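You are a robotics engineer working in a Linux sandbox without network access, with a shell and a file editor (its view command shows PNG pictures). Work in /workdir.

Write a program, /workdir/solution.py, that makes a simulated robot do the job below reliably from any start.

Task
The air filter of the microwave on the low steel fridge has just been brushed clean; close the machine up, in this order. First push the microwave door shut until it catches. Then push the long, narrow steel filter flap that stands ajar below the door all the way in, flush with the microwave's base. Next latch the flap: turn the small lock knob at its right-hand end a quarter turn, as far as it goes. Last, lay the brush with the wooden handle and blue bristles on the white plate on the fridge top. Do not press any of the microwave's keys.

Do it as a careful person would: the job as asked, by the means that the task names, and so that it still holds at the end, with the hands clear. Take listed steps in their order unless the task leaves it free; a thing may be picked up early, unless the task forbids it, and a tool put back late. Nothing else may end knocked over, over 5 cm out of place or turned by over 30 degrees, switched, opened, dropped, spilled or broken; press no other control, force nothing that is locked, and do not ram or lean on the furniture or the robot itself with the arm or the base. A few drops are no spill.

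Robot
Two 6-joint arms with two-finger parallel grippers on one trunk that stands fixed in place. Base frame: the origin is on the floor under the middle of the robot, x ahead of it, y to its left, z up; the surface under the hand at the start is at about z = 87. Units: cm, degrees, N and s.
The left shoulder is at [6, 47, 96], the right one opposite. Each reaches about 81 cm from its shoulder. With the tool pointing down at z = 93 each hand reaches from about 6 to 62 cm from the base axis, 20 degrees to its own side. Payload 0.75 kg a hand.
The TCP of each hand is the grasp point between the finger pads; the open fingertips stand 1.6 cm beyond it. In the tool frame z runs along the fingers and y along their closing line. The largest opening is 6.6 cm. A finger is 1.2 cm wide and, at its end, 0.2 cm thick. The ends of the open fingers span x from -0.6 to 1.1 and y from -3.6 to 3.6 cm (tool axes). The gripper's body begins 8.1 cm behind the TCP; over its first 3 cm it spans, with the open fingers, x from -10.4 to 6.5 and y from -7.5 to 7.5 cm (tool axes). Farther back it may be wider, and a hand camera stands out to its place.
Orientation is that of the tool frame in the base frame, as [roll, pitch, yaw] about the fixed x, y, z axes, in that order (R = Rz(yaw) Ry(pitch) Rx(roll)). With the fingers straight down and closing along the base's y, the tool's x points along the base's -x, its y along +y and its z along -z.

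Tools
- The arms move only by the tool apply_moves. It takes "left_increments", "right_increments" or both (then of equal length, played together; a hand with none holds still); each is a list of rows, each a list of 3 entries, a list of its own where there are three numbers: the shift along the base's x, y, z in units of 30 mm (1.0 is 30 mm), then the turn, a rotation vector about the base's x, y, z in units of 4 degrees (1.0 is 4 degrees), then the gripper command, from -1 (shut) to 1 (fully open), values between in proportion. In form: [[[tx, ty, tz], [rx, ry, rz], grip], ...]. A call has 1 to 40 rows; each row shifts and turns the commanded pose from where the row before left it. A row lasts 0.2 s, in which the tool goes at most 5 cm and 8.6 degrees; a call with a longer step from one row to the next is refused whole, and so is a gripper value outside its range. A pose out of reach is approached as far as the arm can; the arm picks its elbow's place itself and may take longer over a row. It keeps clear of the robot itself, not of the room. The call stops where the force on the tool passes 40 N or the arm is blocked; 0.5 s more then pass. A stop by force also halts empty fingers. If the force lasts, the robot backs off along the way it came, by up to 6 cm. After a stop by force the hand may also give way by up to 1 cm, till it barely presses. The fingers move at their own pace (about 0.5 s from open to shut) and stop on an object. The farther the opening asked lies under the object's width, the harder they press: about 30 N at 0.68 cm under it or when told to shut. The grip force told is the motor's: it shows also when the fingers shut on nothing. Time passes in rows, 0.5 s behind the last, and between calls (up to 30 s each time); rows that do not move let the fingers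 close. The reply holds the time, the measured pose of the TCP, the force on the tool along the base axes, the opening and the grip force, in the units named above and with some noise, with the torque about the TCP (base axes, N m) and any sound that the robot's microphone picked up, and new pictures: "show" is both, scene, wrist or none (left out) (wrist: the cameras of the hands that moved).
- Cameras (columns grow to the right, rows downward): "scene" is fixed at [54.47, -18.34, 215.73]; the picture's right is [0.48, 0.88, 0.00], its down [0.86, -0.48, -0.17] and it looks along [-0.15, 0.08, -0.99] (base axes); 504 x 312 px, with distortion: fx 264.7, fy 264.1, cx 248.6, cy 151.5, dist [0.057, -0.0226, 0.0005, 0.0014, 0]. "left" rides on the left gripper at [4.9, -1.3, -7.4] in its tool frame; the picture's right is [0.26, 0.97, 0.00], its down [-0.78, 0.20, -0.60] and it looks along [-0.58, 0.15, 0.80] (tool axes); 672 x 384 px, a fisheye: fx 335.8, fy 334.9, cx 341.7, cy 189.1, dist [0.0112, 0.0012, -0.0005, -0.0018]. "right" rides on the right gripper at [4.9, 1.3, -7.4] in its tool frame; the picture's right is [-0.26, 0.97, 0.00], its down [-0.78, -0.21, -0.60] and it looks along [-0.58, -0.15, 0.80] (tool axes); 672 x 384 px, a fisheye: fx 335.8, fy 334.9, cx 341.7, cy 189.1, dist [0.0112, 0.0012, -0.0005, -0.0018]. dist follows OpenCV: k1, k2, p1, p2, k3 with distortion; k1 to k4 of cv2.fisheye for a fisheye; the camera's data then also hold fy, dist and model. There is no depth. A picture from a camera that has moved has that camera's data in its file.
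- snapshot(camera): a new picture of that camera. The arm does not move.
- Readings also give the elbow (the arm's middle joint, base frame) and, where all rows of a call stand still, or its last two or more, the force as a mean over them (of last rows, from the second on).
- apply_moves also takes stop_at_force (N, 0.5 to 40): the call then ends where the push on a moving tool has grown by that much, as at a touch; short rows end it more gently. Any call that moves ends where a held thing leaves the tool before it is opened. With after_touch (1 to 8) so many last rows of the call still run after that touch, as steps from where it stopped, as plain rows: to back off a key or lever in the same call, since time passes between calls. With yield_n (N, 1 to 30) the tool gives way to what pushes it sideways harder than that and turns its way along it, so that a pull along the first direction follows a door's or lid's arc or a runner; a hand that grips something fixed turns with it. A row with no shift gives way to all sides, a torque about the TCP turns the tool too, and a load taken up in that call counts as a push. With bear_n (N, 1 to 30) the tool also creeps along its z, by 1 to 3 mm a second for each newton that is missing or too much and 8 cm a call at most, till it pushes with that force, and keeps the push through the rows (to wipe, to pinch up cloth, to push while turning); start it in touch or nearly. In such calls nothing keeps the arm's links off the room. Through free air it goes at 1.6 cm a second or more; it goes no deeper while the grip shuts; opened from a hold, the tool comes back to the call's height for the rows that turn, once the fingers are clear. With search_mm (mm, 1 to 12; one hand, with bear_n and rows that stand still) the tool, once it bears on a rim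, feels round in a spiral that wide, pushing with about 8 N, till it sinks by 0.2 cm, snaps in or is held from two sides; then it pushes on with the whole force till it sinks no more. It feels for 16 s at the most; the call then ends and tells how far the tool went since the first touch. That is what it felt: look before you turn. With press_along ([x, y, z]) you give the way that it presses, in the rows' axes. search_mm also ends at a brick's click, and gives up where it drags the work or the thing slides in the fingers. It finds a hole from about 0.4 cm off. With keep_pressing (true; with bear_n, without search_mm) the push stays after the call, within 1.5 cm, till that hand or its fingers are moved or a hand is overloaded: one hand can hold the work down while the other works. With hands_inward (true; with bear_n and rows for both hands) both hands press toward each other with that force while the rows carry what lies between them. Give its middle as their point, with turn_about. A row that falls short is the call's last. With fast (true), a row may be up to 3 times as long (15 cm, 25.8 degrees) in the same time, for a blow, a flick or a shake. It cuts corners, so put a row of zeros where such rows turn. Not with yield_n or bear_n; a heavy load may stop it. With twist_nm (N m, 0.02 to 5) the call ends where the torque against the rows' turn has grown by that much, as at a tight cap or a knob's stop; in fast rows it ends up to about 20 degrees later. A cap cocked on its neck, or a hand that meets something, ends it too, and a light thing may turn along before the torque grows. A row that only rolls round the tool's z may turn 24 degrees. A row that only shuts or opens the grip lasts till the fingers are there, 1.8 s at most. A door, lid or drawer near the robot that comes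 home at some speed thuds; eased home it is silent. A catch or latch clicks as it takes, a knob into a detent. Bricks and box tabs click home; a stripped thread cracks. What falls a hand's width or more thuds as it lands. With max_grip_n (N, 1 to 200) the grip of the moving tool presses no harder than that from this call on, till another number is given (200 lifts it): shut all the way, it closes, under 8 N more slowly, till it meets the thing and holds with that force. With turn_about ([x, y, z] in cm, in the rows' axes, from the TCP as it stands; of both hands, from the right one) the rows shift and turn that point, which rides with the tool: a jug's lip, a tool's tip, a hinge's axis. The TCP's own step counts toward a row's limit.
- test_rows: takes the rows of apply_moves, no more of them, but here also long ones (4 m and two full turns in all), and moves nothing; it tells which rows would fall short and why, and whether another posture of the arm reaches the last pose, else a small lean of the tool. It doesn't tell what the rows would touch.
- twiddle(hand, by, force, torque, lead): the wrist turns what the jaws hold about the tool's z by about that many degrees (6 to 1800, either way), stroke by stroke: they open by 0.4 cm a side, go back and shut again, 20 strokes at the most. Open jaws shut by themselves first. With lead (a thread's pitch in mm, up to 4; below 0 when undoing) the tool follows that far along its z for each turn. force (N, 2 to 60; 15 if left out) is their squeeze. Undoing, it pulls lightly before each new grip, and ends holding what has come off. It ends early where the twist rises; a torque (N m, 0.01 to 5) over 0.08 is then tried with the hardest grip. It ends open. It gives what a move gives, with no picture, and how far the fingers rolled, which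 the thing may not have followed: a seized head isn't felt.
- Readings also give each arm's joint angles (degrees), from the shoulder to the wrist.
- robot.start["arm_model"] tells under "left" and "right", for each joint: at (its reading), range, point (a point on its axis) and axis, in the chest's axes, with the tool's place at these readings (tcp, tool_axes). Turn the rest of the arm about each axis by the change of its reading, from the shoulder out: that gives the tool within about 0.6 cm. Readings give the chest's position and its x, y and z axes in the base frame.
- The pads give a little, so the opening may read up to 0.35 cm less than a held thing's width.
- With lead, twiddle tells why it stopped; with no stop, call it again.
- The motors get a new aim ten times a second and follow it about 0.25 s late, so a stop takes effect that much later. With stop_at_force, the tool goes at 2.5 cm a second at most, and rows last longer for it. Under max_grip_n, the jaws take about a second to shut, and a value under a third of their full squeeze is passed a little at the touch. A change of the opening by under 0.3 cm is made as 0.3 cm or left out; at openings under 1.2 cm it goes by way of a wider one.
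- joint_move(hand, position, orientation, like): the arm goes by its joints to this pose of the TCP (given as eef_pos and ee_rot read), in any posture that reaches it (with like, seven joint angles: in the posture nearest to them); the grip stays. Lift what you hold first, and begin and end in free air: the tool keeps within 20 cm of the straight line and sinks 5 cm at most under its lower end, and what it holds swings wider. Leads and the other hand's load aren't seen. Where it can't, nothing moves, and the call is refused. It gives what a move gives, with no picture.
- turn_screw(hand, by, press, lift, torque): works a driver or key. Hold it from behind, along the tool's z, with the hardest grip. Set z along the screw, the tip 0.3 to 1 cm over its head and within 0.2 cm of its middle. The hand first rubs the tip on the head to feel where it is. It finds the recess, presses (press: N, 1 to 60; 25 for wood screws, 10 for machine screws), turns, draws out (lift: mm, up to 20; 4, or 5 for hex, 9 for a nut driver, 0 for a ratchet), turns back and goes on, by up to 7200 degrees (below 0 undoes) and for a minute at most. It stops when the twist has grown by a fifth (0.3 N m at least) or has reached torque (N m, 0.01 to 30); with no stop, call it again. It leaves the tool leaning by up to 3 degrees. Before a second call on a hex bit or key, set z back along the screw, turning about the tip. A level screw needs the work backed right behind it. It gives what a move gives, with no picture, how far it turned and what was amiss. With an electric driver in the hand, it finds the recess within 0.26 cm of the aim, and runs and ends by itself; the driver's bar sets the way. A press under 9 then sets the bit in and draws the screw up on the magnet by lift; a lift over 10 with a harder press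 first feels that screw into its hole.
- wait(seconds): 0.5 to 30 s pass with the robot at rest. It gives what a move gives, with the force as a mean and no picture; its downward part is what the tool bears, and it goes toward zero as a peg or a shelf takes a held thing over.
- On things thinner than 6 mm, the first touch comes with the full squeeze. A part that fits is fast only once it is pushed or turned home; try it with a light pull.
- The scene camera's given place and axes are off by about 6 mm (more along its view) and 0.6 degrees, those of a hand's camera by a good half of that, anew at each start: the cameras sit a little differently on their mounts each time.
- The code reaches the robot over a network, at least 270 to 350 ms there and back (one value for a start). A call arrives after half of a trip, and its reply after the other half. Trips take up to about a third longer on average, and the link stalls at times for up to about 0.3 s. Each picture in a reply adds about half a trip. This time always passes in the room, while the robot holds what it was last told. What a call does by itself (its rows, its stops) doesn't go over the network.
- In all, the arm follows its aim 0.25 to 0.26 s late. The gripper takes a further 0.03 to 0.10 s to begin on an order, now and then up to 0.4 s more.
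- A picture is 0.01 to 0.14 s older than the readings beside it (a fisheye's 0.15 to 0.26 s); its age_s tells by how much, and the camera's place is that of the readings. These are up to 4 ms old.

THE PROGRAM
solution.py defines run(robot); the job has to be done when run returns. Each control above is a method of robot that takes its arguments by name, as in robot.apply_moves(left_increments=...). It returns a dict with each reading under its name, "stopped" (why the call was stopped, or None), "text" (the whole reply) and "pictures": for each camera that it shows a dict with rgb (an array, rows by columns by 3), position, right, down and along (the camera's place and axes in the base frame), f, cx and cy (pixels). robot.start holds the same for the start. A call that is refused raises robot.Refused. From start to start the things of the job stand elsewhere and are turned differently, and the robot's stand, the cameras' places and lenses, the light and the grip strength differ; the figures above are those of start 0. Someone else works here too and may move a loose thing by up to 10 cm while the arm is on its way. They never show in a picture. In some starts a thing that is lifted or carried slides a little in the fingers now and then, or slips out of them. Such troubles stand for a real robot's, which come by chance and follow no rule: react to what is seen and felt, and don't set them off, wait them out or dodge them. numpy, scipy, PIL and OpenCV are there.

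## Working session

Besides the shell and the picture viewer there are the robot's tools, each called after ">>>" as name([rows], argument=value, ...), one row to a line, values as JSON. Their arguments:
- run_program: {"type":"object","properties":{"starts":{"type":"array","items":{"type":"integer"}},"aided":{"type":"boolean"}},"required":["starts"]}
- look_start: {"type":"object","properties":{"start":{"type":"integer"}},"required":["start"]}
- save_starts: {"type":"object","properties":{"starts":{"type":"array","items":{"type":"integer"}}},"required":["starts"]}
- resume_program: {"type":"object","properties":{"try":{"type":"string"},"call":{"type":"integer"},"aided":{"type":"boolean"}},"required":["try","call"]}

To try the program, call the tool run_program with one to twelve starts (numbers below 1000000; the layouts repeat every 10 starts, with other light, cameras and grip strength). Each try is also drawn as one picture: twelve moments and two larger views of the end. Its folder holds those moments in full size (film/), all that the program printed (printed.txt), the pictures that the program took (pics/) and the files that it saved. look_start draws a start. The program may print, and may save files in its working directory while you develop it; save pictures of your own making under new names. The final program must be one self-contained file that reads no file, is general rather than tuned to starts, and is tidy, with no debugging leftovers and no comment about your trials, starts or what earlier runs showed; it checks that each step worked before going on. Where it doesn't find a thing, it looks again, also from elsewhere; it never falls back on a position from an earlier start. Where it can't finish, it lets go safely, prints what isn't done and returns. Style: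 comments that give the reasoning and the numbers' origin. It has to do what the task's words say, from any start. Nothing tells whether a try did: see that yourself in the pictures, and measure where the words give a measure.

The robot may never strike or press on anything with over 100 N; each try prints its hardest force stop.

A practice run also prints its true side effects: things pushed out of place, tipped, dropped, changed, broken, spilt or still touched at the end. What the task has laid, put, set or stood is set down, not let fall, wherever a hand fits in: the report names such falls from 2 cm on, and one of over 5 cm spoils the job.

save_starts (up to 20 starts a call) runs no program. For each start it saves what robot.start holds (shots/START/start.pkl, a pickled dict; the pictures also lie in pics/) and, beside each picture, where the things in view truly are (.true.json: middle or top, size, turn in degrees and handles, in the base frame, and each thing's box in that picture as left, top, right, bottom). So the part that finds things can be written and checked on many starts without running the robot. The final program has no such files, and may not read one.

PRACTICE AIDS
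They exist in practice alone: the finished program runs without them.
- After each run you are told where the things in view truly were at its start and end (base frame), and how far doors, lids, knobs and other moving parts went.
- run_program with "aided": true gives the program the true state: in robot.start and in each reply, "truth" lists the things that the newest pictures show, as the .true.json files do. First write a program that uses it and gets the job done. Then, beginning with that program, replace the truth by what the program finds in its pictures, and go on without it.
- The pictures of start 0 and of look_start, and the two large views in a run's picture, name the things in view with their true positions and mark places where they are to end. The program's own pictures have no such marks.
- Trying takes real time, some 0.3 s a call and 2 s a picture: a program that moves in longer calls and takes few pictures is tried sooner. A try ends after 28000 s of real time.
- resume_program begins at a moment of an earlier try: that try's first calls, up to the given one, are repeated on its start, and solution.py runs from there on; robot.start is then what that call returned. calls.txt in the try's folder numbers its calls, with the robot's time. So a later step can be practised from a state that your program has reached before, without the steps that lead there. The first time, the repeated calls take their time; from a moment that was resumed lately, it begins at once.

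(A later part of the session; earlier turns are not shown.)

View /workdir/pics/s18003.png

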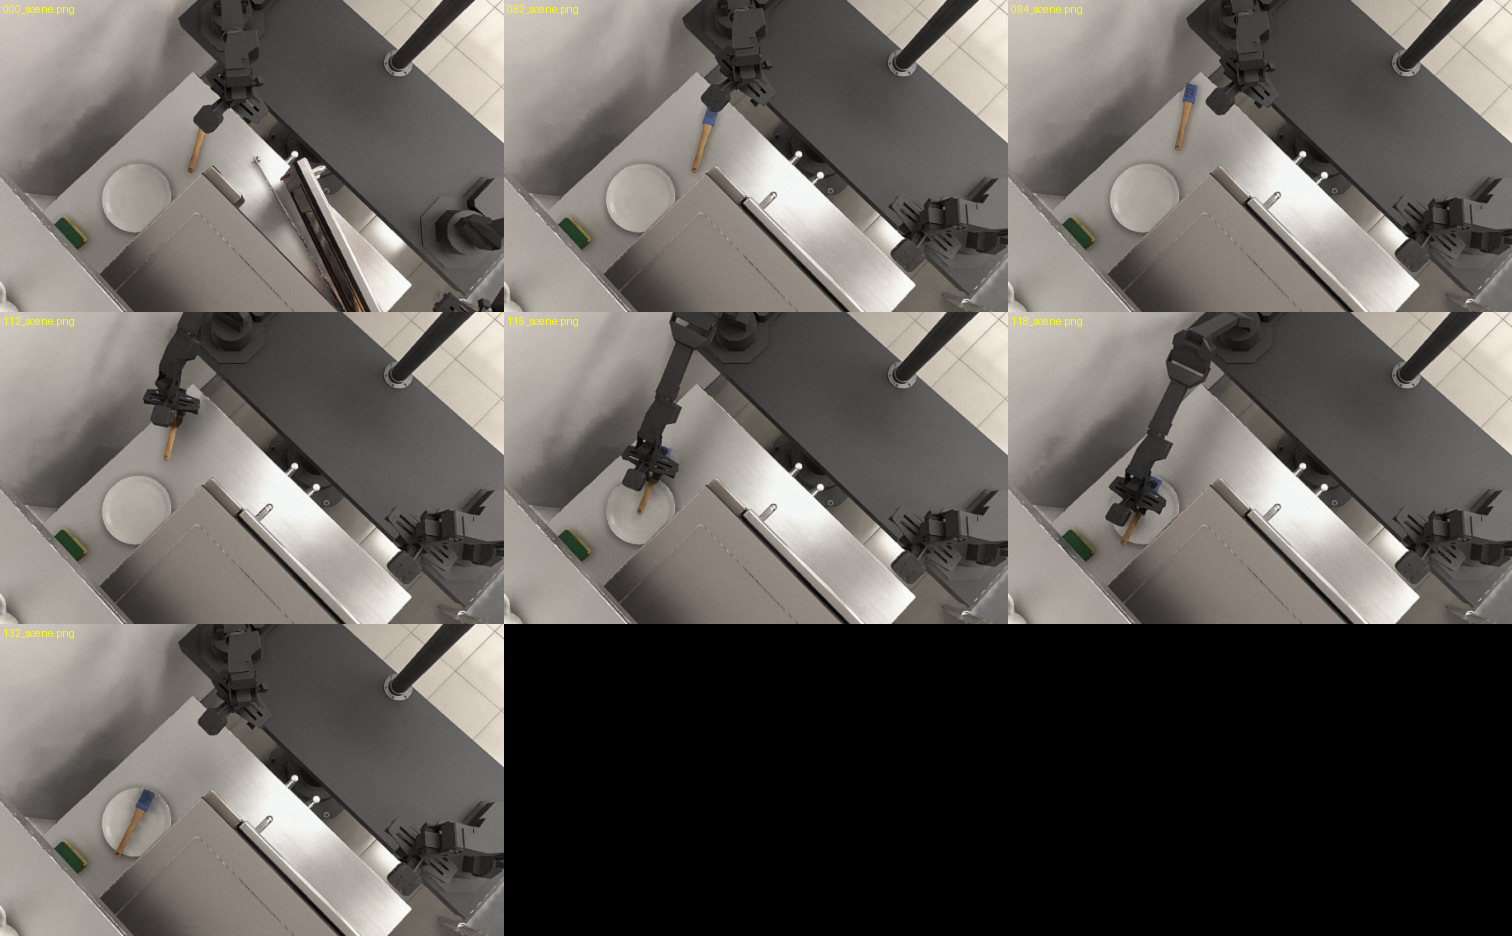

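View /workdir/pics/ends032.png

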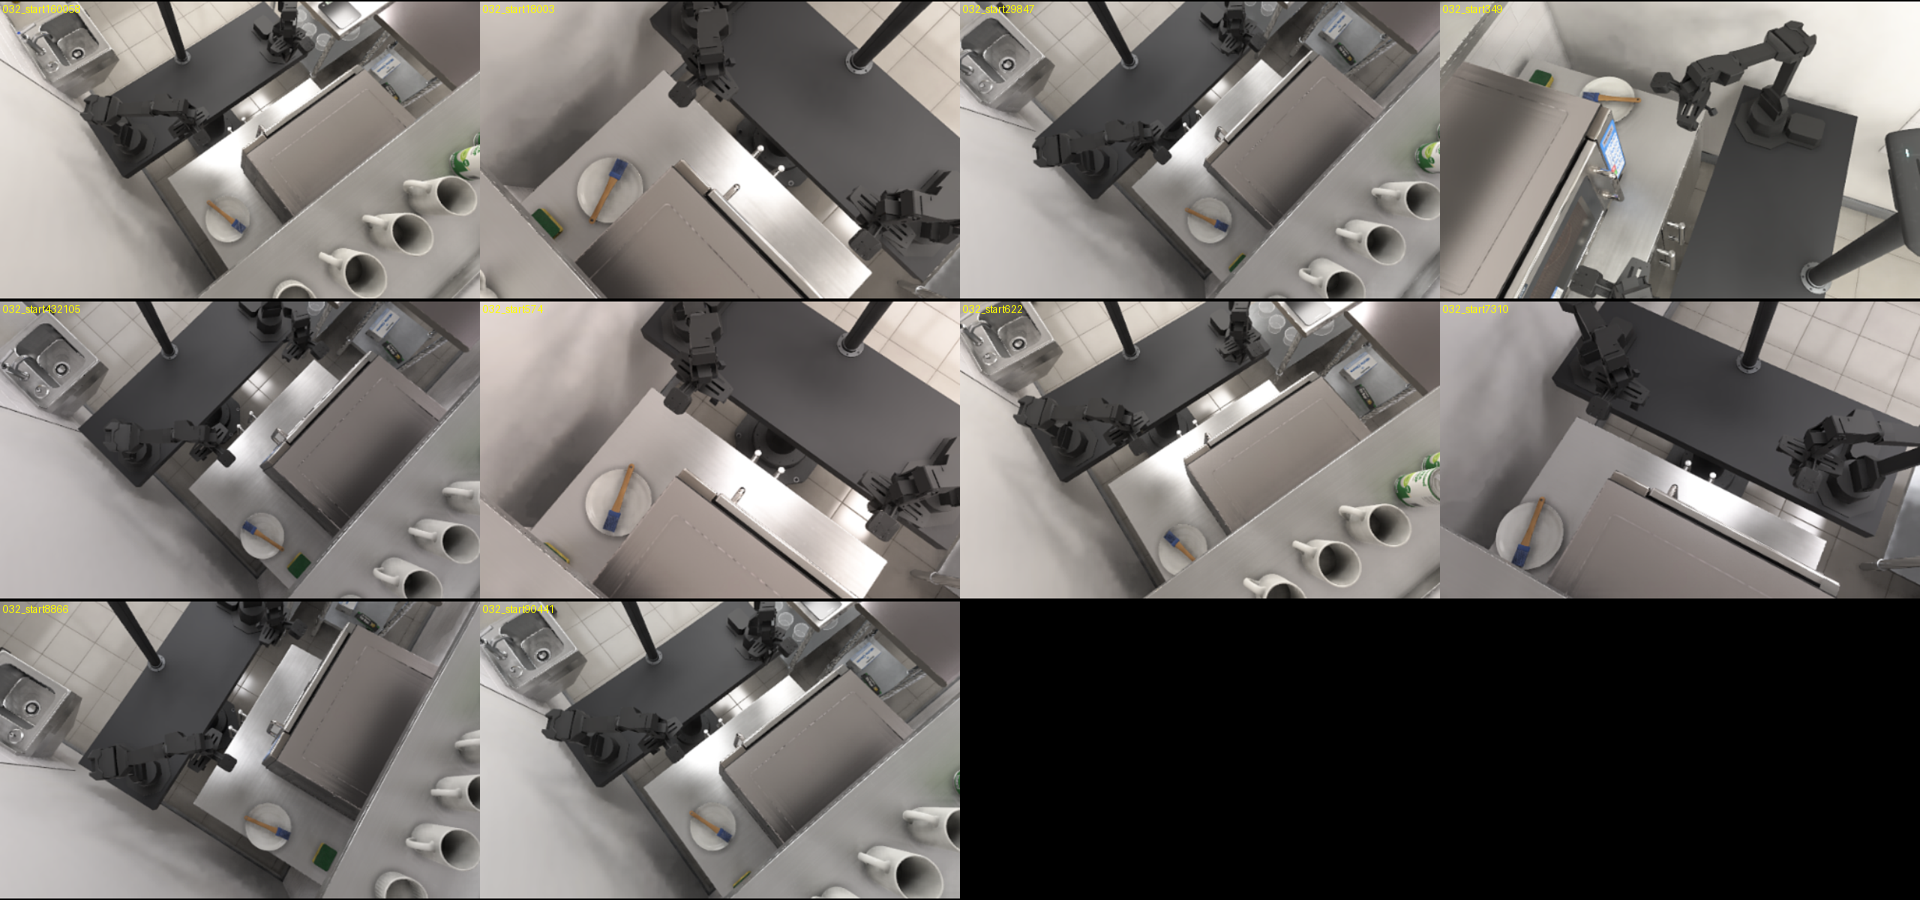

